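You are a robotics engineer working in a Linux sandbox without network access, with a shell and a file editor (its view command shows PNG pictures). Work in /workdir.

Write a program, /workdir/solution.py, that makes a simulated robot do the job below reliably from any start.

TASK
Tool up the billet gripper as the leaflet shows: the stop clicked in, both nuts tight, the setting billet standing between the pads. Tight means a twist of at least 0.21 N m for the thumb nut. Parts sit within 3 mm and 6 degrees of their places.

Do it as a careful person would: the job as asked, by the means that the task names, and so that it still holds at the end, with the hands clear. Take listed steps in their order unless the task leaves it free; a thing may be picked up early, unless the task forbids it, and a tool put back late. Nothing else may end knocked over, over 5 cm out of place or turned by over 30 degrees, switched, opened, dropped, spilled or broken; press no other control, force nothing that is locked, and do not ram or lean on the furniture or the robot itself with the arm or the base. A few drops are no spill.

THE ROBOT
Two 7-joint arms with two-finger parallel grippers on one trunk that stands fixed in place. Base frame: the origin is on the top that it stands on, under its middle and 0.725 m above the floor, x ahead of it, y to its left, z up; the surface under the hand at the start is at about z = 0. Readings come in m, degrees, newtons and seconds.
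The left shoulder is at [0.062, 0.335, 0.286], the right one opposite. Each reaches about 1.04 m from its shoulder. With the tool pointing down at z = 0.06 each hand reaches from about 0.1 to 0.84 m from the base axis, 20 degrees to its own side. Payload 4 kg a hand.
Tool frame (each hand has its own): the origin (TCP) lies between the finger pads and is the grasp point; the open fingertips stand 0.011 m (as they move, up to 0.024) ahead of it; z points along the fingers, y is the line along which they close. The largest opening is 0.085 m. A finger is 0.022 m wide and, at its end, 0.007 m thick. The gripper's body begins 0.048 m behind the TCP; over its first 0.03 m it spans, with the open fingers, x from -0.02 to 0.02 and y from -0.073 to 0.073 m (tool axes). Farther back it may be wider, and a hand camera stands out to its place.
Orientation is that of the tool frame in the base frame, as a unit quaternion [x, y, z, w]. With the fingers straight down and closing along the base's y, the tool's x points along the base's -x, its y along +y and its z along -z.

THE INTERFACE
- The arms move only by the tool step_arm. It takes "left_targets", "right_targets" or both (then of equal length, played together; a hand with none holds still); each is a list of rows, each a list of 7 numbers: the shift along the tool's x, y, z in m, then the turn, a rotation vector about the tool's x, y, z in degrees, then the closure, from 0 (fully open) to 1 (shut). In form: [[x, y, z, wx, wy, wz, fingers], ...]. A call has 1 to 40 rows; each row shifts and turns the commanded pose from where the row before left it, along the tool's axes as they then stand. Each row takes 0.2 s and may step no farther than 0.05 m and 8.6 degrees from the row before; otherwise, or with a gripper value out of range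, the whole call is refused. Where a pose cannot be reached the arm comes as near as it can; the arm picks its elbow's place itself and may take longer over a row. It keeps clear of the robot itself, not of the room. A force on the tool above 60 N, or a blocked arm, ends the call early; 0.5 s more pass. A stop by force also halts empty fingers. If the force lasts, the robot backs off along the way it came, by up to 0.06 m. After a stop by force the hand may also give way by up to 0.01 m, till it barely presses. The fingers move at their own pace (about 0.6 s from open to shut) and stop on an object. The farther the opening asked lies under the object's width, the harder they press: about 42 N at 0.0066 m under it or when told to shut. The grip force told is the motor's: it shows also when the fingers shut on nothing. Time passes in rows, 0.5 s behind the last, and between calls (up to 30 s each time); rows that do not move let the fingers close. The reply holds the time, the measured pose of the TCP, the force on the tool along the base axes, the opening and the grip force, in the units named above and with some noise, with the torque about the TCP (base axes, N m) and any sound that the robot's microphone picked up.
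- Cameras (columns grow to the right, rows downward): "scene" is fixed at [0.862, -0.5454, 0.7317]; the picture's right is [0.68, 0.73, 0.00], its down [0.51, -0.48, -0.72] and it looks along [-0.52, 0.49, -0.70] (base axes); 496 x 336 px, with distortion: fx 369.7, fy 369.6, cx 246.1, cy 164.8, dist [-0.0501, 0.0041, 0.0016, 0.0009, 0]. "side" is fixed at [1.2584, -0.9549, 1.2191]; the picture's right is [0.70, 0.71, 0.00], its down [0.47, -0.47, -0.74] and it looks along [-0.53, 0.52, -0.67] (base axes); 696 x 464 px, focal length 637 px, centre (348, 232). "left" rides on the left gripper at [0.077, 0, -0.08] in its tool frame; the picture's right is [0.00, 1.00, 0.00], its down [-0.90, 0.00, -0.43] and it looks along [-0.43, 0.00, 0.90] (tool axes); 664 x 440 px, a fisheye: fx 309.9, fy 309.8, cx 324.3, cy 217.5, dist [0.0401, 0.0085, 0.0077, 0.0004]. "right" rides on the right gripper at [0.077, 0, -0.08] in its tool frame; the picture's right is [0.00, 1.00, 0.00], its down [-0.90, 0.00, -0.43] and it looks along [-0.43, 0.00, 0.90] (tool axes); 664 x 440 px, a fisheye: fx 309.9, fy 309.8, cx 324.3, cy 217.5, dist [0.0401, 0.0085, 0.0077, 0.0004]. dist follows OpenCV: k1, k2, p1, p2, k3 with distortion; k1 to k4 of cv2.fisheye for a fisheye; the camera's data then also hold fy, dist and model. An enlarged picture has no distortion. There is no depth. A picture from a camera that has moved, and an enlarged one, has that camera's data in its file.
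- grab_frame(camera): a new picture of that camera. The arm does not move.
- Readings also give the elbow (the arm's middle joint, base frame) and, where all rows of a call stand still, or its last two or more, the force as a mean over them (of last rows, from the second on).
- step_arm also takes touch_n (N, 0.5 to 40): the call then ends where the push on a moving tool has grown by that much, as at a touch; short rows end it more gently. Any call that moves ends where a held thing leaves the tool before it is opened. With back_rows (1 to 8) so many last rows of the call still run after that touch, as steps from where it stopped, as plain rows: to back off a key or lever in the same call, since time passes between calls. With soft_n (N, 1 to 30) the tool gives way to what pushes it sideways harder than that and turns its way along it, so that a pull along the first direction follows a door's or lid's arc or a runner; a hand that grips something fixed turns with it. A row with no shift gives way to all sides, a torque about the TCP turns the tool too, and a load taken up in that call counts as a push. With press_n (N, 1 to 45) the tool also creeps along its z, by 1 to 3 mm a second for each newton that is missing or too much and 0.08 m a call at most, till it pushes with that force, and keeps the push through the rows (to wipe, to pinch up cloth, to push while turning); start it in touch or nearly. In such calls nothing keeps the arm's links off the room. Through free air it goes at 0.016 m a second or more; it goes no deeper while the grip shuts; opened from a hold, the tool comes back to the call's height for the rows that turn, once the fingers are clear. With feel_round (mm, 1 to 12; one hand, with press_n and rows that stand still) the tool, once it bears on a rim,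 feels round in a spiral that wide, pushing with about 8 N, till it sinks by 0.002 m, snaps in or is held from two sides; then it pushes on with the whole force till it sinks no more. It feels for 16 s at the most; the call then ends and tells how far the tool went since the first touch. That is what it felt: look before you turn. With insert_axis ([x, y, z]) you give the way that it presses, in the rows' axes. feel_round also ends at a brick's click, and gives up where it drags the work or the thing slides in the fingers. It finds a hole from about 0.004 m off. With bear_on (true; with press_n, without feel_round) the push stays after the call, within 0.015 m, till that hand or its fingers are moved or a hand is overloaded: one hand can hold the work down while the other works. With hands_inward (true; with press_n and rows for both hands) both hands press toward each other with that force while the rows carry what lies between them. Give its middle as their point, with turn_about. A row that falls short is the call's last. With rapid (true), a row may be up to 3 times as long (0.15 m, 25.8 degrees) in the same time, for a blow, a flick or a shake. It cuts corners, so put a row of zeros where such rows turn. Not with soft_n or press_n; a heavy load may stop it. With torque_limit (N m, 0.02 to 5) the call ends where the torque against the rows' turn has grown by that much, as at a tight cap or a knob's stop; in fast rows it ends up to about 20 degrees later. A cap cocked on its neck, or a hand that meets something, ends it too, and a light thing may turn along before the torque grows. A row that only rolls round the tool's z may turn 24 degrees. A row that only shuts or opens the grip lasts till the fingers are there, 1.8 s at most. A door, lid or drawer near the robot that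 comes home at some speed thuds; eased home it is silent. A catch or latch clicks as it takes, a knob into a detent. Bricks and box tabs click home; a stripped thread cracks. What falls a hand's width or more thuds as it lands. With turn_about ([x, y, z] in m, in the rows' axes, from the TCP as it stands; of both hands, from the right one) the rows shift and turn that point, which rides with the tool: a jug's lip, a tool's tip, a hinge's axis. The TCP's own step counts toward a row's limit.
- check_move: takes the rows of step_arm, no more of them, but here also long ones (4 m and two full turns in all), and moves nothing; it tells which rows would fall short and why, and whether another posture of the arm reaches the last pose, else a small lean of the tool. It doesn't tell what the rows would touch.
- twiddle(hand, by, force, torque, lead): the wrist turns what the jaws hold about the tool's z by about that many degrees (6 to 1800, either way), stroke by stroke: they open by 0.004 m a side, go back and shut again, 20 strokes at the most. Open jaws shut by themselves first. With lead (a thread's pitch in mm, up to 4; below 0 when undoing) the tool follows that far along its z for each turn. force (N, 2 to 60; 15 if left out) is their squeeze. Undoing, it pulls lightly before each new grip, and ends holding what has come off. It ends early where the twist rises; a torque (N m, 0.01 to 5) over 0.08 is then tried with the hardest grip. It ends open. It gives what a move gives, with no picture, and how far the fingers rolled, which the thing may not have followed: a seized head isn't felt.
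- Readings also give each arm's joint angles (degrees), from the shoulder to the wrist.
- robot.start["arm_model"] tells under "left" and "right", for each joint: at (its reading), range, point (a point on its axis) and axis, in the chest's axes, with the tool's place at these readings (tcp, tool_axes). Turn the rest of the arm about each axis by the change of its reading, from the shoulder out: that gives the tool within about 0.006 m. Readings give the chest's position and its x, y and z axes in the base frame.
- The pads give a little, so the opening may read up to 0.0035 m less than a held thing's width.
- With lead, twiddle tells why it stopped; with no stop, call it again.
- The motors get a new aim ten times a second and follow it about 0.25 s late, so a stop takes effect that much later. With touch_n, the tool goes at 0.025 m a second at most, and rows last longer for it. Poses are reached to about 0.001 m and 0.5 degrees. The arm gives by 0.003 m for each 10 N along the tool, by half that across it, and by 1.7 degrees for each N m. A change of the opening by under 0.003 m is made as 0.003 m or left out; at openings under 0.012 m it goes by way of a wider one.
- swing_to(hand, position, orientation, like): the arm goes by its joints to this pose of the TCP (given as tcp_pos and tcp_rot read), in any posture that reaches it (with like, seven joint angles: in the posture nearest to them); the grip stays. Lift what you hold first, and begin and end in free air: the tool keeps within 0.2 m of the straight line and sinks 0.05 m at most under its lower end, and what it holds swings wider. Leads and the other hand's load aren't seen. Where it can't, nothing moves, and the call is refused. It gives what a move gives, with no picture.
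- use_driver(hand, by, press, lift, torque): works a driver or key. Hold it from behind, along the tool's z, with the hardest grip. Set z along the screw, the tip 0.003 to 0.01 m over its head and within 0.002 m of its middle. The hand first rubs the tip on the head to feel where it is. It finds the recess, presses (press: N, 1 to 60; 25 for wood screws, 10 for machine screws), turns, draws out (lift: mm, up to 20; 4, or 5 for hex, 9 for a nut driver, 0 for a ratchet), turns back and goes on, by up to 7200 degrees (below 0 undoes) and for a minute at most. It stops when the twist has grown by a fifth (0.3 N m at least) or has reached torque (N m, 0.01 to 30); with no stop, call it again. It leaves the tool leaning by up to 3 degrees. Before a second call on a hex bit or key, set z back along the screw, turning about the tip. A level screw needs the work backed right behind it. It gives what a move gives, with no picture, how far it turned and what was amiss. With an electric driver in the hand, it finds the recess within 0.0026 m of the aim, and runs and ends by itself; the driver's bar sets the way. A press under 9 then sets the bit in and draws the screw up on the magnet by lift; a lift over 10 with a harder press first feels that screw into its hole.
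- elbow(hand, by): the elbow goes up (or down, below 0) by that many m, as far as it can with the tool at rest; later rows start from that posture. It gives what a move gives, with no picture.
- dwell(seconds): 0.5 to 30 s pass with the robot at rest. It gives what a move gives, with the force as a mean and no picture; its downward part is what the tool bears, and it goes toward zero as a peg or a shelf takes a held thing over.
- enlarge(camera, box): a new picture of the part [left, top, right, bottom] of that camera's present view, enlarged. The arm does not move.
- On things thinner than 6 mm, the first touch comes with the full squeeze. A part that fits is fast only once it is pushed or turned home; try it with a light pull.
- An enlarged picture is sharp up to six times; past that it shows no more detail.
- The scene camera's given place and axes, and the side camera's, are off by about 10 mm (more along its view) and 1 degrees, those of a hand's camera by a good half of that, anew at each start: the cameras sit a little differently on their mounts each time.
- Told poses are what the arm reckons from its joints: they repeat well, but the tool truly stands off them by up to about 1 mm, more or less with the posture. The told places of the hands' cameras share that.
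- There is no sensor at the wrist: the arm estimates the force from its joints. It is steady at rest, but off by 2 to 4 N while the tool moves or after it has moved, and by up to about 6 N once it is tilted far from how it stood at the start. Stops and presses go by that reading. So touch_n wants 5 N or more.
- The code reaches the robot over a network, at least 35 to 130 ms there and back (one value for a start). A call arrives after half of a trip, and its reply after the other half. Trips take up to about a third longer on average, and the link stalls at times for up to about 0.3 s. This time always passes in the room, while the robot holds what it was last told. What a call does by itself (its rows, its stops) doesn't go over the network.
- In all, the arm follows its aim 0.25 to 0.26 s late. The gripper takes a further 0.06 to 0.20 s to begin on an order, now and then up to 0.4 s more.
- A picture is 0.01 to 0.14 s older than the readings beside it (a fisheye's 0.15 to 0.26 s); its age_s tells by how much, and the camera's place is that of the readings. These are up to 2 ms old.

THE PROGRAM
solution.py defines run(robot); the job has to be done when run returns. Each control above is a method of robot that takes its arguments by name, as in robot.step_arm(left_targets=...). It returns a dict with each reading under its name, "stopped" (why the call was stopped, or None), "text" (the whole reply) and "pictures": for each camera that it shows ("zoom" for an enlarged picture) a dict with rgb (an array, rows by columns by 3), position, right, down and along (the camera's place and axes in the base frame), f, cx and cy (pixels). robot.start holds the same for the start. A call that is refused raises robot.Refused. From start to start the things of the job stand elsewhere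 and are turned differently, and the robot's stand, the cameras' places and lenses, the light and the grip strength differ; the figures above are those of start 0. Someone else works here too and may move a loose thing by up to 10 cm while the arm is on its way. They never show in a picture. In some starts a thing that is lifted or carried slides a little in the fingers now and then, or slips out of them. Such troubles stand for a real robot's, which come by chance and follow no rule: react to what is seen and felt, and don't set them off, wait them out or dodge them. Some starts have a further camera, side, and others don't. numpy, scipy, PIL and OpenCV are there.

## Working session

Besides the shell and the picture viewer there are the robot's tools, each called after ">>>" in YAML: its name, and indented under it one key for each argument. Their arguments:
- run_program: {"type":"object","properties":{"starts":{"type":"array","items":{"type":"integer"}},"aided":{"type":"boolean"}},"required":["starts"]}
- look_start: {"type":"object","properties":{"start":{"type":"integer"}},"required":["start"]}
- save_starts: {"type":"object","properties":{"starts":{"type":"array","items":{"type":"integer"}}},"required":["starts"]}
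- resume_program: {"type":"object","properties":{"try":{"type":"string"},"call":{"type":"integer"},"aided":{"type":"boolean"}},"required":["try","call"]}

Start 0 reads:
clock: 0.0
left_tcp_pos: [0.3657, 0.088, 0.3628]
left_tcp_rot: [0.0, 1.0, 0.0, 0.0]
left_wrist_force: [0.0, 0.0, 0.0]
left_ft_torque: [0.0, 0.0, 0.0]
left_gripper_width: 0.0853
left_gripper_force: 0.0
left_joint angles: [23.3, 11.6, -18.8, 83.9, 3.7, 85.2, 137.9]
left_elbow: [0.138, 0.3029, 0.698]
right_tcp_pos: [0.3675, -0.2769, 0.3223]
right_tcp_rot: [0.0, 1.0, -0.001, 0.001]
right_wrist_force: [0.0, 0.0, 0.0]
right_ft_torque: [0.0, 0.0, 0.0]
right_gripper_width: 0.0853
right_gripper_force: 0.1
right_joint angles: [117.4, -32.4, 72.0, 104.4, 30.8, 87.2, 129.9]
right_elbow: [0.1699, -0.5209, 0.6438]
chest position: [-0.0001, -0.0, 0.2858]
chest axes: [[1.0, 0.0, 0.0], [0.0, 1.0, 0.0], [0.0, 0.0, 1.0]]
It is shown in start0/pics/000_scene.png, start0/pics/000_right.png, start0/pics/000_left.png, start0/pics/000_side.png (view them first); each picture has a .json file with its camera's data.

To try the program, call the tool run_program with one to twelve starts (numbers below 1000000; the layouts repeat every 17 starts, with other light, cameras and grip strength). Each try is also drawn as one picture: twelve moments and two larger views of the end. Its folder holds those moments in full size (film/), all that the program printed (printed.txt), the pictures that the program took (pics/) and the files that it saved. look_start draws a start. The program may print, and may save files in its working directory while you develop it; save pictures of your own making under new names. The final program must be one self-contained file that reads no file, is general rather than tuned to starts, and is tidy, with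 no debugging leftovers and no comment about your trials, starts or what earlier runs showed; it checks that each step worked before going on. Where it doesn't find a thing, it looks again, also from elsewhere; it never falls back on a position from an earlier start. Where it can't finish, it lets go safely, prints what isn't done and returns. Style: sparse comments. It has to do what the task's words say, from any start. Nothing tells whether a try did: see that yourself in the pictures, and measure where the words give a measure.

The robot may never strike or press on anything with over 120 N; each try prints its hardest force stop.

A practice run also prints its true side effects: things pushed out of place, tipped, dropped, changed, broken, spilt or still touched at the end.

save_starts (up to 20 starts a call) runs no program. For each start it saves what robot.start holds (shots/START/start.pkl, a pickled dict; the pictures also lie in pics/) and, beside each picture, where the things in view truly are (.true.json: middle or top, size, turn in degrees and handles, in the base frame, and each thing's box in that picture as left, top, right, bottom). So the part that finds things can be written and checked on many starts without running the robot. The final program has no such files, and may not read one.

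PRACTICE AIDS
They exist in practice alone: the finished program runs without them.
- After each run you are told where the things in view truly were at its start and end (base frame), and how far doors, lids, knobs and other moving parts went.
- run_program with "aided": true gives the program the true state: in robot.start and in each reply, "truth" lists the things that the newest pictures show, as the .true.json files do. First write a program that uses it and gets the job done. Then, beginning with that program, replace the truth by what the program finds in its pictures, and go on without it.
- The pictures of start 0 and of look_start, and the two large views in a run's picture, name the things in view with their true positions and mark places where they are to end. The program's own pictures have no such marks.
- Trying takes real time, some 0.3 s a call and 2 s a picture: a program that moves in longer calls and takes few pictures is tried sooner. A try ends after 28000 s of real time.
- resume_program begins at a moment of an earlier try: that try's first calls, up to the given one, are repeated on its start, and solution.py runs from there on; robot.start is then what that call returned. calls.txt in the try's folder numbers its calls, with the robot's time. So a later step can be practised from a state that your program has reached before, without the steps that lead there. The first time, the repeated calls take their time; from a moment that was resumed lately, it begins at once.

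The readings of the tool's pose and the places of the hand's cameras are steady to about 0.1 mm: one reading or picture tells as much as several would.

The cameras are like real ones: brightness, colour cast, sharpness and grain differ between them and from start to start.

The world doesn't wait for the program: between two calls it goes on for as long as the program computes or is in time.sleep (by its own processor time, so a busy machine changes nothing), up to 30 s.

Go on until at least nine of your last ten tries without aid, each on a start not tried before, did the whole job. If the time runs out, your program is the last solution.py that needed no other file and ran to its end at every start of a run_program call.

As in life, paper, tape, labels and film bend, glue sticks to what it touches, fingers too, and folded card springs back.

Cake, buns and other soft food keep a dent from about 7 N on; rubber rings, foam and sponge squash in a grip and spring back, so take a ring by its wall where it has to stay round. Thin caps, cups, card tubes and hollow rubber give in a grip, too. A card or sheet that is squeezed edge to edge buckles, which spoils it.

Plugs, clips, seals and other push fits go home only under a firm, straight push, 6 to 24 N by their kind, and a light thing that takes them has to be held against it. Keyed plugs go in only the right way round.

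```bash
cd /workdir && ls -laR . | head -50 && cat start0/pics/*.json && nproc && free -g
```

```text
.:
total 16
drwxr-xr-x  4 agent agent 4096 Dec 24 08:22 .
drwxr-xr-x 22 root  root  4096 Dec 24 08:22 ..
drwxr-xr-x  2 agent agent 4096 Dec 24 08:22 pics
drwxr-xr-x  3 agent agent 4096 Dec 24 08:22 start0

./pics:
total 8
drwxr-xr-x 2 agent agent 4096 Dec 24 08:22 .
drwxr-xr-x 4 agent agent 4096 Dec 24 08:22 ..

./start0:
total 12
drwxr-xr-x 3 agent agent 4096 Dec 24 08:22 .
drwxr-xr-x 4 agent agent 4096 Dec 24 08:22 ..
drwxr-xr-x 2 agent agent 4096 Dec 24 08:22 pics

./start0/pics:
total 1520
drwxr-xr-x 2 agent agent   4096 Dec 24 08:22 .
drwxr-xr-x 3 agent agent   4096 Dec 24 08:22 ..
-rw-r--r-- 1 agent agent    270 Jan  1  1970 000_left.json
-rw-r--r-- 1 agent agent 457978 Jan  1  1970 000_left.png
-rw-r--r-- 1 agent agent    270 Jan  1  1970 000_right.json
-rw-r--r-- 1 agent agent 353193 Jan  1  1970 000_right.png
-rw-r--r-- 1 agent agent    274 Jan  1  1970 000_scene.json
-rw-r--r-- 1 agent agent 227233 Jan  1  1970 000_scene.png
-rw-r--r-- 1 agent agent    198 Jan  1  1970 000_side.json
-rw-r--r-- 1 agent agent 485187 Jan  1  1970 000_side.png
{"position": [0.289, 0.0881, 0.4425], "right": [0.0005, 1.0, 0.0002], "down": [0.9024, -0.0005, 0.4309], "along": [0.4309, -0.0001, -0.9024], "f": 309.9, "cx": 324.3, "cy": 217.5, "fy": 309.8, "dist": [0.0401, 0.0085, 0.0077, 0.0004], "model": "fisheye", "age_s": 0.174}{"position": [0.2906, -0.2767, 0.4028], "right": [0.0001, 1.0, -0.0014], "down": [0.9018, 0.0005, 0.432], "along": [0.432, -0.0012, -0.9019], "f": 309.9, "cx": 324.3, "cy": 217.5, "fy": 309.8, "dist": [0.0401, 0.0085, 0.0077, 0.0004], "model": "fisheye", "age_s": 0.205}{"position": [0.862, -0.5454, 0.7317], "right": [0.6847, 0.7289, 0.0], "down": [0.5068, -0.4761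, -0.7187], "along": [-0.5238, 0.492, -0.6954], "f": 369.7, "cx": 246.1, "cy": 164.8, "fy": 369.6, "dist": [-0.0501, 0.0041, 0.0016, 0.0009, 0], "model": "radial", "age_s": 0.029}{"position": [1.2584, -0.9549, 1.2191], "right": [0.7046, 0.7096, 0.0], "down": [0.4749, -0.4716, -0.7431], "along": [-0.5273, 0.5236, -0.6692], "f": 637.4, "cx": 348.0, "cy": 232.0, "age_s": 0.035}2
               total        used        free      shared  buff/cache   available
Mem:               3           0           3           0           0           3
Swap:              0           0           0
```

View /workdir/start0/pics/000_scene.png

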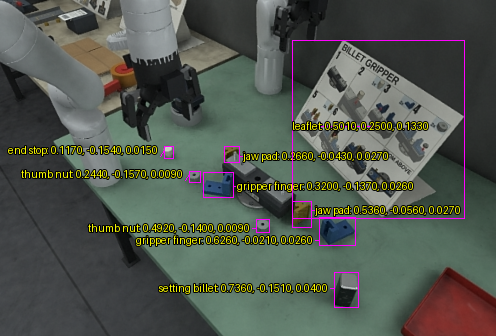

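View /workdir/start0/pics/000_right.png

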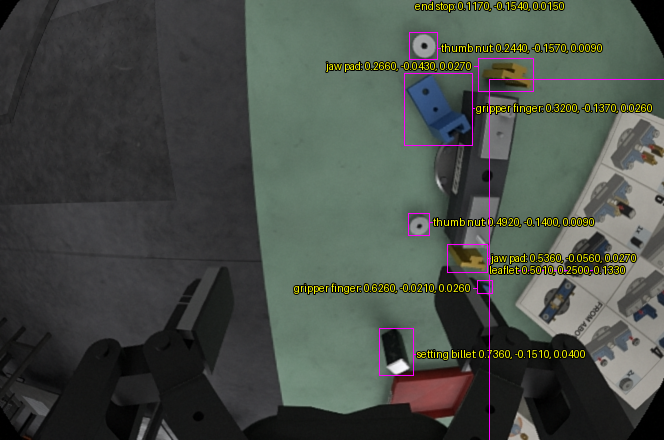

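View /workdir/start0/pics/000_left.png

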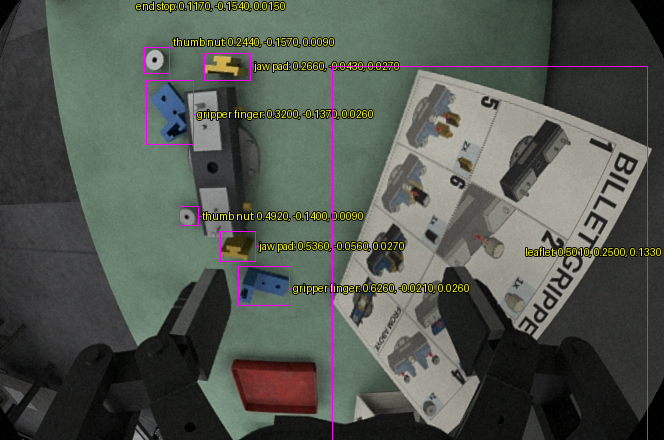

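View /workdir/start0/pics/000_side.png

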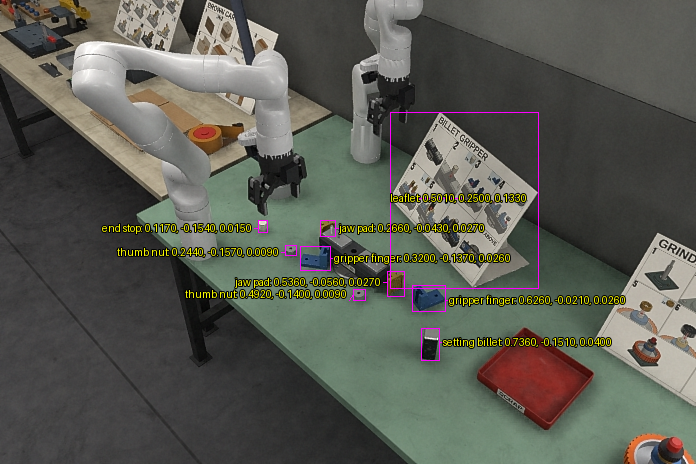

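```bash
cd /workdir && cat > solution.py <<'EOF'
import numpy as np
from PIL import Image
def run(robot):
    s = robot.start
    print({k:(v if k not in('pictures',) else list(v)) for k,v in s.items()})
    for i,(cam,box) in enumerate([('side',[385,105,545,295]),('scene',[290,35,470,215]),('left',[330,60,660,440]),('left',[340,60,500,220]),('left',[480,90,640,250]),('left',[330,180,490,340]),('left',[130,40,300,180]),('left',[150,170,320,320])]):
        r = robot.enlarge(camera=cam, box=box)
        p = r['pictures']['zoom']
        print(r['text'], p['rgb'].shape, {k:v for k,v in p.items() if k!='rgb'})
EOF
```

```text
(no output)
```

>>> run_program:
  starts: [0]
  aided: true

```text
start 0: the program ran to its end; ended at 1 s after 8 calls; force stops 0; side effects: none; picture: runs/001_start0/film.png
truly, at the start (base frame, m): gripper finger middle [0.32, -0.137, 0.026], turned -145.0 degrees; jaw pad middle [0.266, -0.043, 0.027], turned 171.0 degrees; gripper finger middle [0.626, -0.021, 0.026], turned 73.0 degrees; jaw pad middle [0.536, -0.056, 0.027], turned 171.0 degrees; setting billet middle [0.736, -0.151, 0.04], turned -142.0 degrees; thumb nut middle [0.244, -0.157, 0.009], turned 54.0 degrees; thumb nut middle [0.492, -0.14, 0.009], turned 124.0 degrees; end stop middle [0.117, -0.154, 0.015], turned 69.0 degrees; leaflet middle [0.501, 0.25, 0.133], turned -16.0 degrees
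truly, at the end (base frame, m): gripper finger middle [0.32, -0.137, 0.026], turned -145.0 degrees; jaw pad middle [0.266, -0.043, 0.027], turned 171.0 degrees; gripper finger middle [0.626, -0.021, 0.026], turned 73.0 degrees; jaw pad middle [0.536, -0.056, 0.027], turned 171.0 degrees; setting billet middle [0.736, -0.151, 0.04], turned -142.0 degrees; thumb nut middle [0.244, -0.157, 0.009], turned 54.0 degrees; thumb nut middle [0.492, -0.14, 0.009], turned 124.0 degrees; end stop middle [0.117, -0.154, 0.015], turned 69.0 degrees; leaflet middle [0.501, 0.25, 0.133], turned -16.0 degrees
-0.001], [0.0, 1.0, -0.0017], [0.001, -0.0017, -1.0]]}}}
2.44 times; it has an f, cx and cy of its own (464, 696, 3) {'position': array([ 1.2584, -0.9549,  1.2191]), 'right': array([0.7046, 0.7096, 0.    ]), 'down': array([ 0.4749, -0.4716, -0.7431]), 'along': array([-0.5273,  0.5236, -0.6692]), 'f': 1556.6, 'cx': 62.3, 'cy': 310.1, 'age_s': 0.015}
1.79 times; it has an f, cx and cy of its own (331, 496, 3) {'position': array([ 0.862 , -0.5454,  0.7317]), 'right': array([0.6847, 0.7289, 0.    ]), 'down': array([ 0.5068, -0.4761, -0.7187]), 'along': array([-0.5238,  0.492 , -0.6954]), 'f': 663.3, 'cx': 18.0, 'cy': 239.3, 'age_s': 0.026}
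0.71 times; it has an f, cx and cy of its own (664, 664, 3) {'position': array([0.2888, 0.088 , 0.4426]), 'right': array([4.e-04, 1.e+00, 2.e-04]), 'down': array([ 9.026e-01, -5.000e-04,  4.305e-01]), 'along': array([ 4.305e-01, -1.000e-04, -9.026e-01]), 'f': 221.3, 'cx': 189.4, 'cy': 189.4, 'age_s': 0.187}
3.39 times; it has an f, cx and cy of its own (664, 664, 3) {'position': array([0.2889, 0.088 , 0.4425]), 'right': array([4.e-04, 1.e+00, 2.e-04]), 'down': array([ 9.025e-01, -5.000e-04,  4.306e-01]), 'along': array([ 4.306e-01, -1.000e-04, -9.025e-01]), 'f': 1050.3, 'cx': -53.2, 'cy': 648.6, 'age_s': 0.19}
2.11 times; it has an f, cx and cy of its own (664, 664, 3) {'position': array([0.2889, 0.0881, 0.4425]), 'right': array([4.e-04, 1.e+00, 2.e-04]), 'down': array([ 9.025e-01, -5.000e-04,  4.307e-01]), 'along': array([ 4.307e-01, -1.000e-04, -9.025e-01]), 'f': 655.3, 'cx': -357.1, 'cy': 488.8, 'age_s': 0.193}
3.60 times; it has an f, cx and cy of its own (664, 664, 3) {'position': array([0.2889, 0.0881, 0.4425]), 'right': array([5.e-04, 1.e+00, 2.e-04]), 'down': array([ 9.025e-01, -5.000e-04,  4.307e-01]), 'along': array([ 4.307e-01, -1.000e-04, -9.025e-01]), 'f': 1114.1, 'cx': -20.6, 'cy': 152.6, 'age_s': 0.187}
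3.00 times; it has an f, cx and cy of its own (664, 664, 3) {'position': array([0.2889, 0.0881, 0.4425]), 'right': array([5.e-04, 1.e+00, 2.e-04]), 'down': array([ 9.024e-01, -5.000e-04,  4.308e-01]), 'along': array([ 4.308e-01, -1.000e-04, -9.024e-01]), 'f': 928.9, 'cx': 737.3, 'cy': 725.5, 'age_s': 0.19}
3.41 times; it has an f, cx and cy of its own (664, 664, 3) {'position': array([0.2889, 0.0881, 0.4425]), 'right': array([5.e-04, 1.e+00, 2.e-04]), 'down': array([ 9.024e-01, -5.000e-04,  4.308e-01]), 'along': array([ 4.308e-01, -1.000e-04, -9.024e-01]), 'f': 1056.3, 'cx': 678.5, 'cy': 222.1, 'age_s': 0.173}
```

>>> save_starts:
  starts: [0,1,2,3,4,5,6,7,8,9,10,11,12,13,14,15,16]

```text
shots/0: start.pkl, pics/000_scene.true.json, pics/000_right.true.json, pics/000_left.true.json, pics/000_side.true.json
shots/1: start.pkl, pics/000_scene.true.json, pics/000_right.true.json, pics/000_left.true.json, pics/000_side.true.json
shots/2: start.pkl, pics/000_scene.true.json, pics/000_right.true.json, pics/000_left.true.json, pics/000_side.true.json
shots/3: start.pkl, pics/000_scene.true.json, pics/000_right.true.json, pics/000_left.true.json, pics/000_side.true.json
shots/4: start.pkl, pics/000_scene.true.json, pics/000_right.true.json, pics/000_left.true.json, pics/000_side.true.json
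shots/5: start.pkl, pics/000_scene.true.json, pics/000_right.true.json, pics/000_left.true.json, pics/000_side.true.json
shots/6: start.pkl, pics/000_scene.true.json, pics/000_right.true.json, pics/000_left.true.json, pics/000_side.true.json
shots/7: start.pkl, pics/000_scene.true.json, pics/000_right.true.json, pics/000_left.true.json, pics/000_side.true.json
shots/8: start.pkl, pics/000_scene.true.json, pics/000_right.true.json, pics/000_left.true.json, pics/000_side.true.json
shots/9: start.pkl, pics/000_scene.true.json, pics/000_right.true.json, pics/000_left.true.json, pics/000_side.true.json
shots/10: start.pkl, pics/000_scene.true.json, pics/000_right.true.json, pics/000_left.true.json, pics/000_side.true.json
shots/11: start.pkl, pics/000_scene.true.json, pics/000_right.true.json, pics/000_left.true.json, pics/000_side.true.json
shots/12: start.pkl, pics/000_scene.true.json, pics/000_right.true.json, pics/000_left.true.json, pics/000_side.true.json
shots/13: start.pkl, pics/000_scene.true.json, pics/000_right.true.json, pics/000_left.true.json, pics/000_side.true.json
shots/14: start.pkl, pics/000_scene.true.json, pics/000_right.true.json, pics/000_left.true.json, pics/000_side.true.json
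shots/15: start.pkl, pics/000_scene.true.json, pics/000_right.true.json, pics/000_left.true.json, pics/000_side.true.json
shots/16: start.pkl, pics/000_scene.true.json, pics/000_right.true.json, pics/000_left.true.json, pics/000_side.true.json
```

```bash
cd /workdir && ls -R runs | head -50; cat runs/001_start0/printed.txt | head -c 6000; echo; cat shots/0/pics/000_left.true.json; cat runs/001_start0/calls.txt; python3 -c "import sys,cv2,scipy,numpy;print(sys.version,cv2.__version__,scipy.__version__,numpy.__version__)"; pip list 2>/dev/null; which gcc g++
```

```text
runs:
001_start0

runs/001_start0:
calls.txt
film
film.png
pics
printed.txt
solution.py

runs/001_start0/film:
00_0s.png
01_0s.png
02_0s.png
03_0s.png
04_0s.png
05_0s.png
06_1s.png
07_1s.png
08_1s.png
09_1s.png
10_1s.png
11_1s.png

runs/001_start0/pics:
000_left.json
000_left.png
000_right.json
000_right.png
000_scene.json
000_scene.png
000_side.json
000_side.png
001_zoom.json
001_zoom.png
002_zoom.json
002_zoom.png
003_zoom.json
003_zoom.png
004_zoom.json
004_zoom.png
005_zoom.json
005_zoom.png
006_zoom.json
006_zoom.png
007_zoom.json
007_zoom.png
008_zoom.json
008_zoom.png
{'stopped': None, 'text': 'clock: 0.0\nleft_tcp_pos: [0.3657, 0.088, 0.3628]\nleft_tcp_rot: [0.0, 1.0, 0.0, 0.0]\nleft_wrist_force: [0.0, 0.0, 0.0]\nleft_ft_torque: [0.0, 0.0, 0.0]\nleft_gripper_width: 0.0853\nleft_gripper_force: 0.0\nleft_joint angles: [23.3, 11.6, -18.8, 83.9, 3.7, 85.2, 137.9]\nleft_elbow: [0.138, 0.3029, 0.698]\nright_tcp_pos: [0.3675, -0.2769, 0.3223]\nright_tcp_rot: [0.0, 1.0, -0.001, 0.001]\nright_wrist_force: [0.0, 0.0, 0.0]\nright_ft_torque: [0.0, 0.0, 0.0]\nright_gripper_width: 0.0853\nright_gripper_force: 0.1\nright_joint angles: [117.4, -32.4, 72.0, 104.4, 30.8, 87.2, 129.9]\nright_elbow: [0.1699, -0.5209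, 0.6438]\nchest position: [-0.0001, -0.0, 0.2858]\nchest axes: [[1.0, 0.0, 0.0], [0.0, 1.0, 0.0], [0.0, 0.0, 1.0]]', 'clock': 0.0, 'left_tcp_pos': [0.3657, 0.088, 0.3628], 'left_tcp_rot': [0.0, 1.0, 0.0, 0.0], 'left_wrist_force': [0.0, 0.0, 0.0], 'left_ft_torque': [0.0, 0.0, 0.0], 'left_gripper_width': 0.0853, 'left_gripper_force': 0.0, 'left_joint angles': [23.3, 11.6, -18.8, 83.9, 3.7, 85.2, 137.9], 'left_elbow': [0.138, 0.3029, 0.698], 'right_tcp_pos': [0.3675, -0.2769, 0.3223], 'right_tcp_rot': [0.0, 1.0, -0.001, 0.001], 'right_wrist_force': [0.0, 0.0, 0.0], 'right_ft_torque': [0.0, 0.0, 0.0], 'right_gripper_width': 0.0853, 'right_gripper_force': 0.1, 'right_joint angles': [117.4, -32.4, 72.0, 104.4, 30.8, 87.2, 129.9], 'right_elbow': [0.1699, -0.5209, 0.6438], 'chest position': [-0.0001, -0.0, 0.2858], 'chest axes': [[1.0, 0.0, 0.0], [0.0, 1.0, 0.0], [0.0, 0.0, 1.0]], 'truth': [{'name': 'gripper finger', 'centre': [0.32, -0.137, 0.026], 'size': [0.075, 0.038, 0.052], 'yaw': -145.0, 'tilt': 0, 'foot_top_z': [0.0, 0.052]}, {'name': 'jaw pad', 'centre': [0.266, -0.043, 0.027], 'size': [0.023, 0.044, 0.054], 'yaw': 171.0, 'tilt': 0, 'foot_top_z': [0.0, 0.054]}, {'name': 'gripper finger', 'centre': [0.626, -0.021, 0.026], 'size': [0.075, 0.038, 0.052], 'yaw': 73.0, 'tilt': 0, 'foot_top_z': [0.0, 0.052]}, {'name': 'jaw pad', 'centre': [0.536, -0.056, 0.027], 'size': [0.023, 0.044, 0.054], 'yaw': 171.0, 'tilt': 0, 'foot_top_z': [0.0, 0.054]}, {'name': 'setting billet', 'centre': [0.736, -0.151, 0.04], 'size': [0.033, 0.033, 0.08], 'yaw': -142.0, 'tilt': 0, 'foot_top_z': [0.0, 0.08]}, {'name': 'thumb nut', 'centre': [0.244, -0.157, 0.009], 'size': [0.029, 0.029, 0.017], 'yaw': 54.0, 'tilt': 0, 'foot_top_z': [0.0, 0.017]}, {'name': 'thumb nut', 'centre': [0.492, -0.14, 0.009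], 'size': [0.029, 0.029, 0.017], 'yaw': 124.0, 'tilt': 0, 'foot_top_z': [0.0, 0.017]}, {'name': 'end stop', 'centre': [0.117, -0.154, 0.015], 'size': [0.024, 0.024, 0.03], 'yaw': 69.0, 'tilt': 0, 'foot_top_z': [0.0, 0.03]}, {'name': 'leaflet', 'centre': [0.501, 0.25, 0.133], 'size': [0.42, 0.193, 0.265], 'yaw': -16.0, 'tilt': 0, 'foot_top_z': [0.0, 0.265]}], 'pictures': ['scene', 'right', 'left', 'side'], 'arm_model': {'left': {'at': [23.26, 11.57, -18.85, 83.89, 3.72, 85.17, 137.93], 'range': [[-175.0, 175.0], [-126.0, 126.0], [-175.0, 175.0], [2.0, 145.0], [-175.0, 175.0], [-117.0, 117.0], [-175.0, 175.0]], 'point': [[0.06, 0.33, -0.1283], [0.0621, 0.3349, 0.0], [0.1034, 0.3241, 0.2061], [0.138, 0.3027, 0.4127], [0.2879, 0.1588, 0.3954], [0.3661, 0.088, 0.3865], [0.366, 0.0879, 0.219]], 'axis': [[0.0, 0.0, -1.0], [0.3949, 0.9187, 0.0], [0.1843, -0.0792, 0.9797], [0.6645, 0.7445, -0.0648], [0.7397, -0.6676, -0.0845], [0.67, 0.7424, -0.0002], [-0.0004, 0.0001, -1.0]], 'slides': [False, False, False, False, False, False, False], 'tcp': [0.3659, 0.0879, 0.077], 'tool_axes': [[-1.0, 0.0, 0.0004], [0.0, 1.0, 0.0001], [-0.0004, 0.0001, -1.0]]}, 'right': {'at': [117.39, -32.38, 72.04, 104.38, 30.78, 87.18, 129.92], 'range': [[-175.0, 175.0], [-126.0, 126.0], [-175.0, 175.0], [2.0, 145.0], [-175.0, 175.0], [-117.0, 117.0], [-175.0, 175.0]], 'point': [[0.06, -0.33, -0.1283], [0.0648, -0.3275, 0.0], [0.1223, -0.4246, 0.1777], [0.17, -0.5211, 0.3586], [0.2995, -0.3578, 0.3515], [0.3673, -0.2765, 0.3462], [0.3673, -0.2767, 0.1788]], 'axis': [[0.0, 0.0, 1.0], [-0.8879, -0.46, 0.0], [-0.2464, 0.4756, -0.8445], [-0.6433, 0.5715, 0.5095], [-0.641, -0.7659, 0.0498], [-0.767, 0.6417, -0.0018], [-0.001, 0.0017, 1.0]], 'slides': [False, False, False, False, False, False, False], 'tcp': [0.3674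, -0.2769, 0.0367], 'tool_axes': [[-1.0, 0.0, -0.001], [0.0, 1.0, -0.0017], [0.001, -0.0017, -1.0]]}}}
2.44 times; it has an f, cx and cy of its own (464, 696, 3) {'position': array([ 1.2584, -0.9549,  1.2191]), 'right': array([0.7046, 0.7096, 0.    ]), 'down': array([ 0.4749, -0.4716, -0.7431]), 'along': array([-0.5273,  0.5236, -0.6692]), 'f': 1556.6, 'cx': 62.3, 'cy': 310.1, 'age_s': 0.015}
1.79 times; it has an f, cx and cy of its own (331, 496, 3) {'position': array([ 0.862 , -0.5454,  0.7317]), 'right': array([0.6847, 0.7289, 0.    ]), 'down': array([ 0.5068, -0.4761, -0.7187]), 'along': array([-0.5238,  0.492 , -0.6954]), 'f': 663.3, 'cx': 18.0, 'cy': 239.3, 'age_s': 0.026}
0.71 times; it has an f, cx and cy of its own (664, 664, 3) {'position': array([0.2888, 0.088 , 0.4426]), 'right': array([4.e-04, 1.e+00, 2.e-04]), 'down': array([ 9.026e-01, -5.000e-04,  4.305e-01]), 'along': array([ 4.305e-01, -1.000e-04, -9.026e-01]), 'f': 221.3, 'cx': 189.4, 'cy': 189.4, 'age_s': 0.187}
3.39 times; it has an f, cx and cy of its own (664, 664, 3) {'position': array([0.2889, 0.088 , 0.4425]), 'right': array([4.e-04, 1.e+00, 2.e-04]), 'down': array([ 9.025e-01, -5.000e-04,  4.306e-01]), 'along': array([ 4.306e-01, -1.000e-04, -9.025e-01]), 'f': 1050.3, 'cx': -53.2, 'cy': 648.6, 'age_s': 0.19}
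2.11 times; it has an f, cx and cy of its own (664, 664, 3) {'position': array([0.2889, 0.0881, 0.4425]), 'right': array([4.e-04, 1.e+00, 2.e-04]), 'down': array([ 9.025e-01, -5.000e-04,  4.307e-01]), 'along': array([ 4.307e-01, -1.000e-04, -9.025e-01]), 'f': 655.3, 'cx': -357.1, 'cy': 488.8, 'age_s': 0.193}
3.60 times; it has an f, cx and cy of its own (664, 664, 3) {'position': array([0.2889, 0.0881, 0.4425]), 'right': array([5.e-04, 1.e
{"time_s": 0.0, "things": [{"name": "gripper finger", "centre": [0.32, -0.137, 0.026], "size": [0.075, 0.038, 0.052], "yaw": -145.0, "tilt": 0, "foot_top_z": [0.0, 0.052], "box": [146, 80, 193, 144]}, {"name": "jaw pad", "centre": [0.266, -0.043, 0.027], "size": [0.023, 0.044, 0.054], "yaw": 171.0, "tilt": 0, "foot_top_z": [0.0, 0.054], "box": [204, 53, 250, 80]}, {"name": "gripper finger", "centre": [0.626, -0.021, 0.026], "size": [0.075, 0.038, 0.052], "yaw": 73.0, "tilt": 0, "foot_top_z": [0.0, 0.052], "box": [238, 266, 289, 305]}, {"name": "jaw pad", "centre": [0.536, -0.056, 0.027], "size": [0.023, 0.044, 0.054], "yaw": 171.0, "tilt": 0, "foot_top_z": [0.0, 0.054], "box": [220, 231, 255, 261]}, {"name": "setting billet", "centre": [0.736, -0.151, 0.04], "size": [0.033, 0.033, 0.08], "yaw": -142.0, "tilt": 0, "foot_top_z": [0.0, 0.08]}, {"name": "thumb nut", "centre": [0.244, -0.157, 0.009], "size": [0.029, 0.029, 0.017], "yaw": 54.0, "tilt": 0, "foot_top_z": [0.0, 0.017], "box": [144, 47, 169, 73]}, {"name": "thumb nut", "centre": [0.492, -0.14, 0.009], "size": [0.029, 0.029, 0.017], "yaw": 124.0, "tilt": 0, "foot_top_z": [0.0, 0.017], "box": [179, 206, 198, 225]}, {"name": "end stop", "centre": [0.117, -0.154, 0.015], "size": [0.024, 0.024, 0.03], "yaw": 69.0, "tilt": 0, "foot_top_z": [0.0, 0.03], "box": [136, -41, 167, -13]}, {"name":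 "leaflet", "centre": [0.501, 0.25, 0.133], "size": [0.42, 0.193, 0.265], "yaw": -16.0, "tilt": 0, "foot_top_z": [0.0, 0.265], "box": [332, 66, 647, 442]}]}1 0.1 s enlarge
2 0.1 s enlarge
3 0.2 s enlarge
4 0.2 s enlarge
5 0.3 s enlarge
6 0.4 s enlarge
7 0.5 s enlarge
8 0.5 s enlarge
3.13.15 (main, Aug  5 2026, 12:25:43) [GCC 15.3.0] 4.12.0 1.16.1 2.3.5which: no gcc in (/usr/local/sbin:/usr/local/bin:/usr/sbin:/usr/bin:/sbin:/bin)
which: no g++ in (/usr/local/sbin:/usr/local/bin:/usr/sbin:/usr/bin:/sbin:/bin)
```

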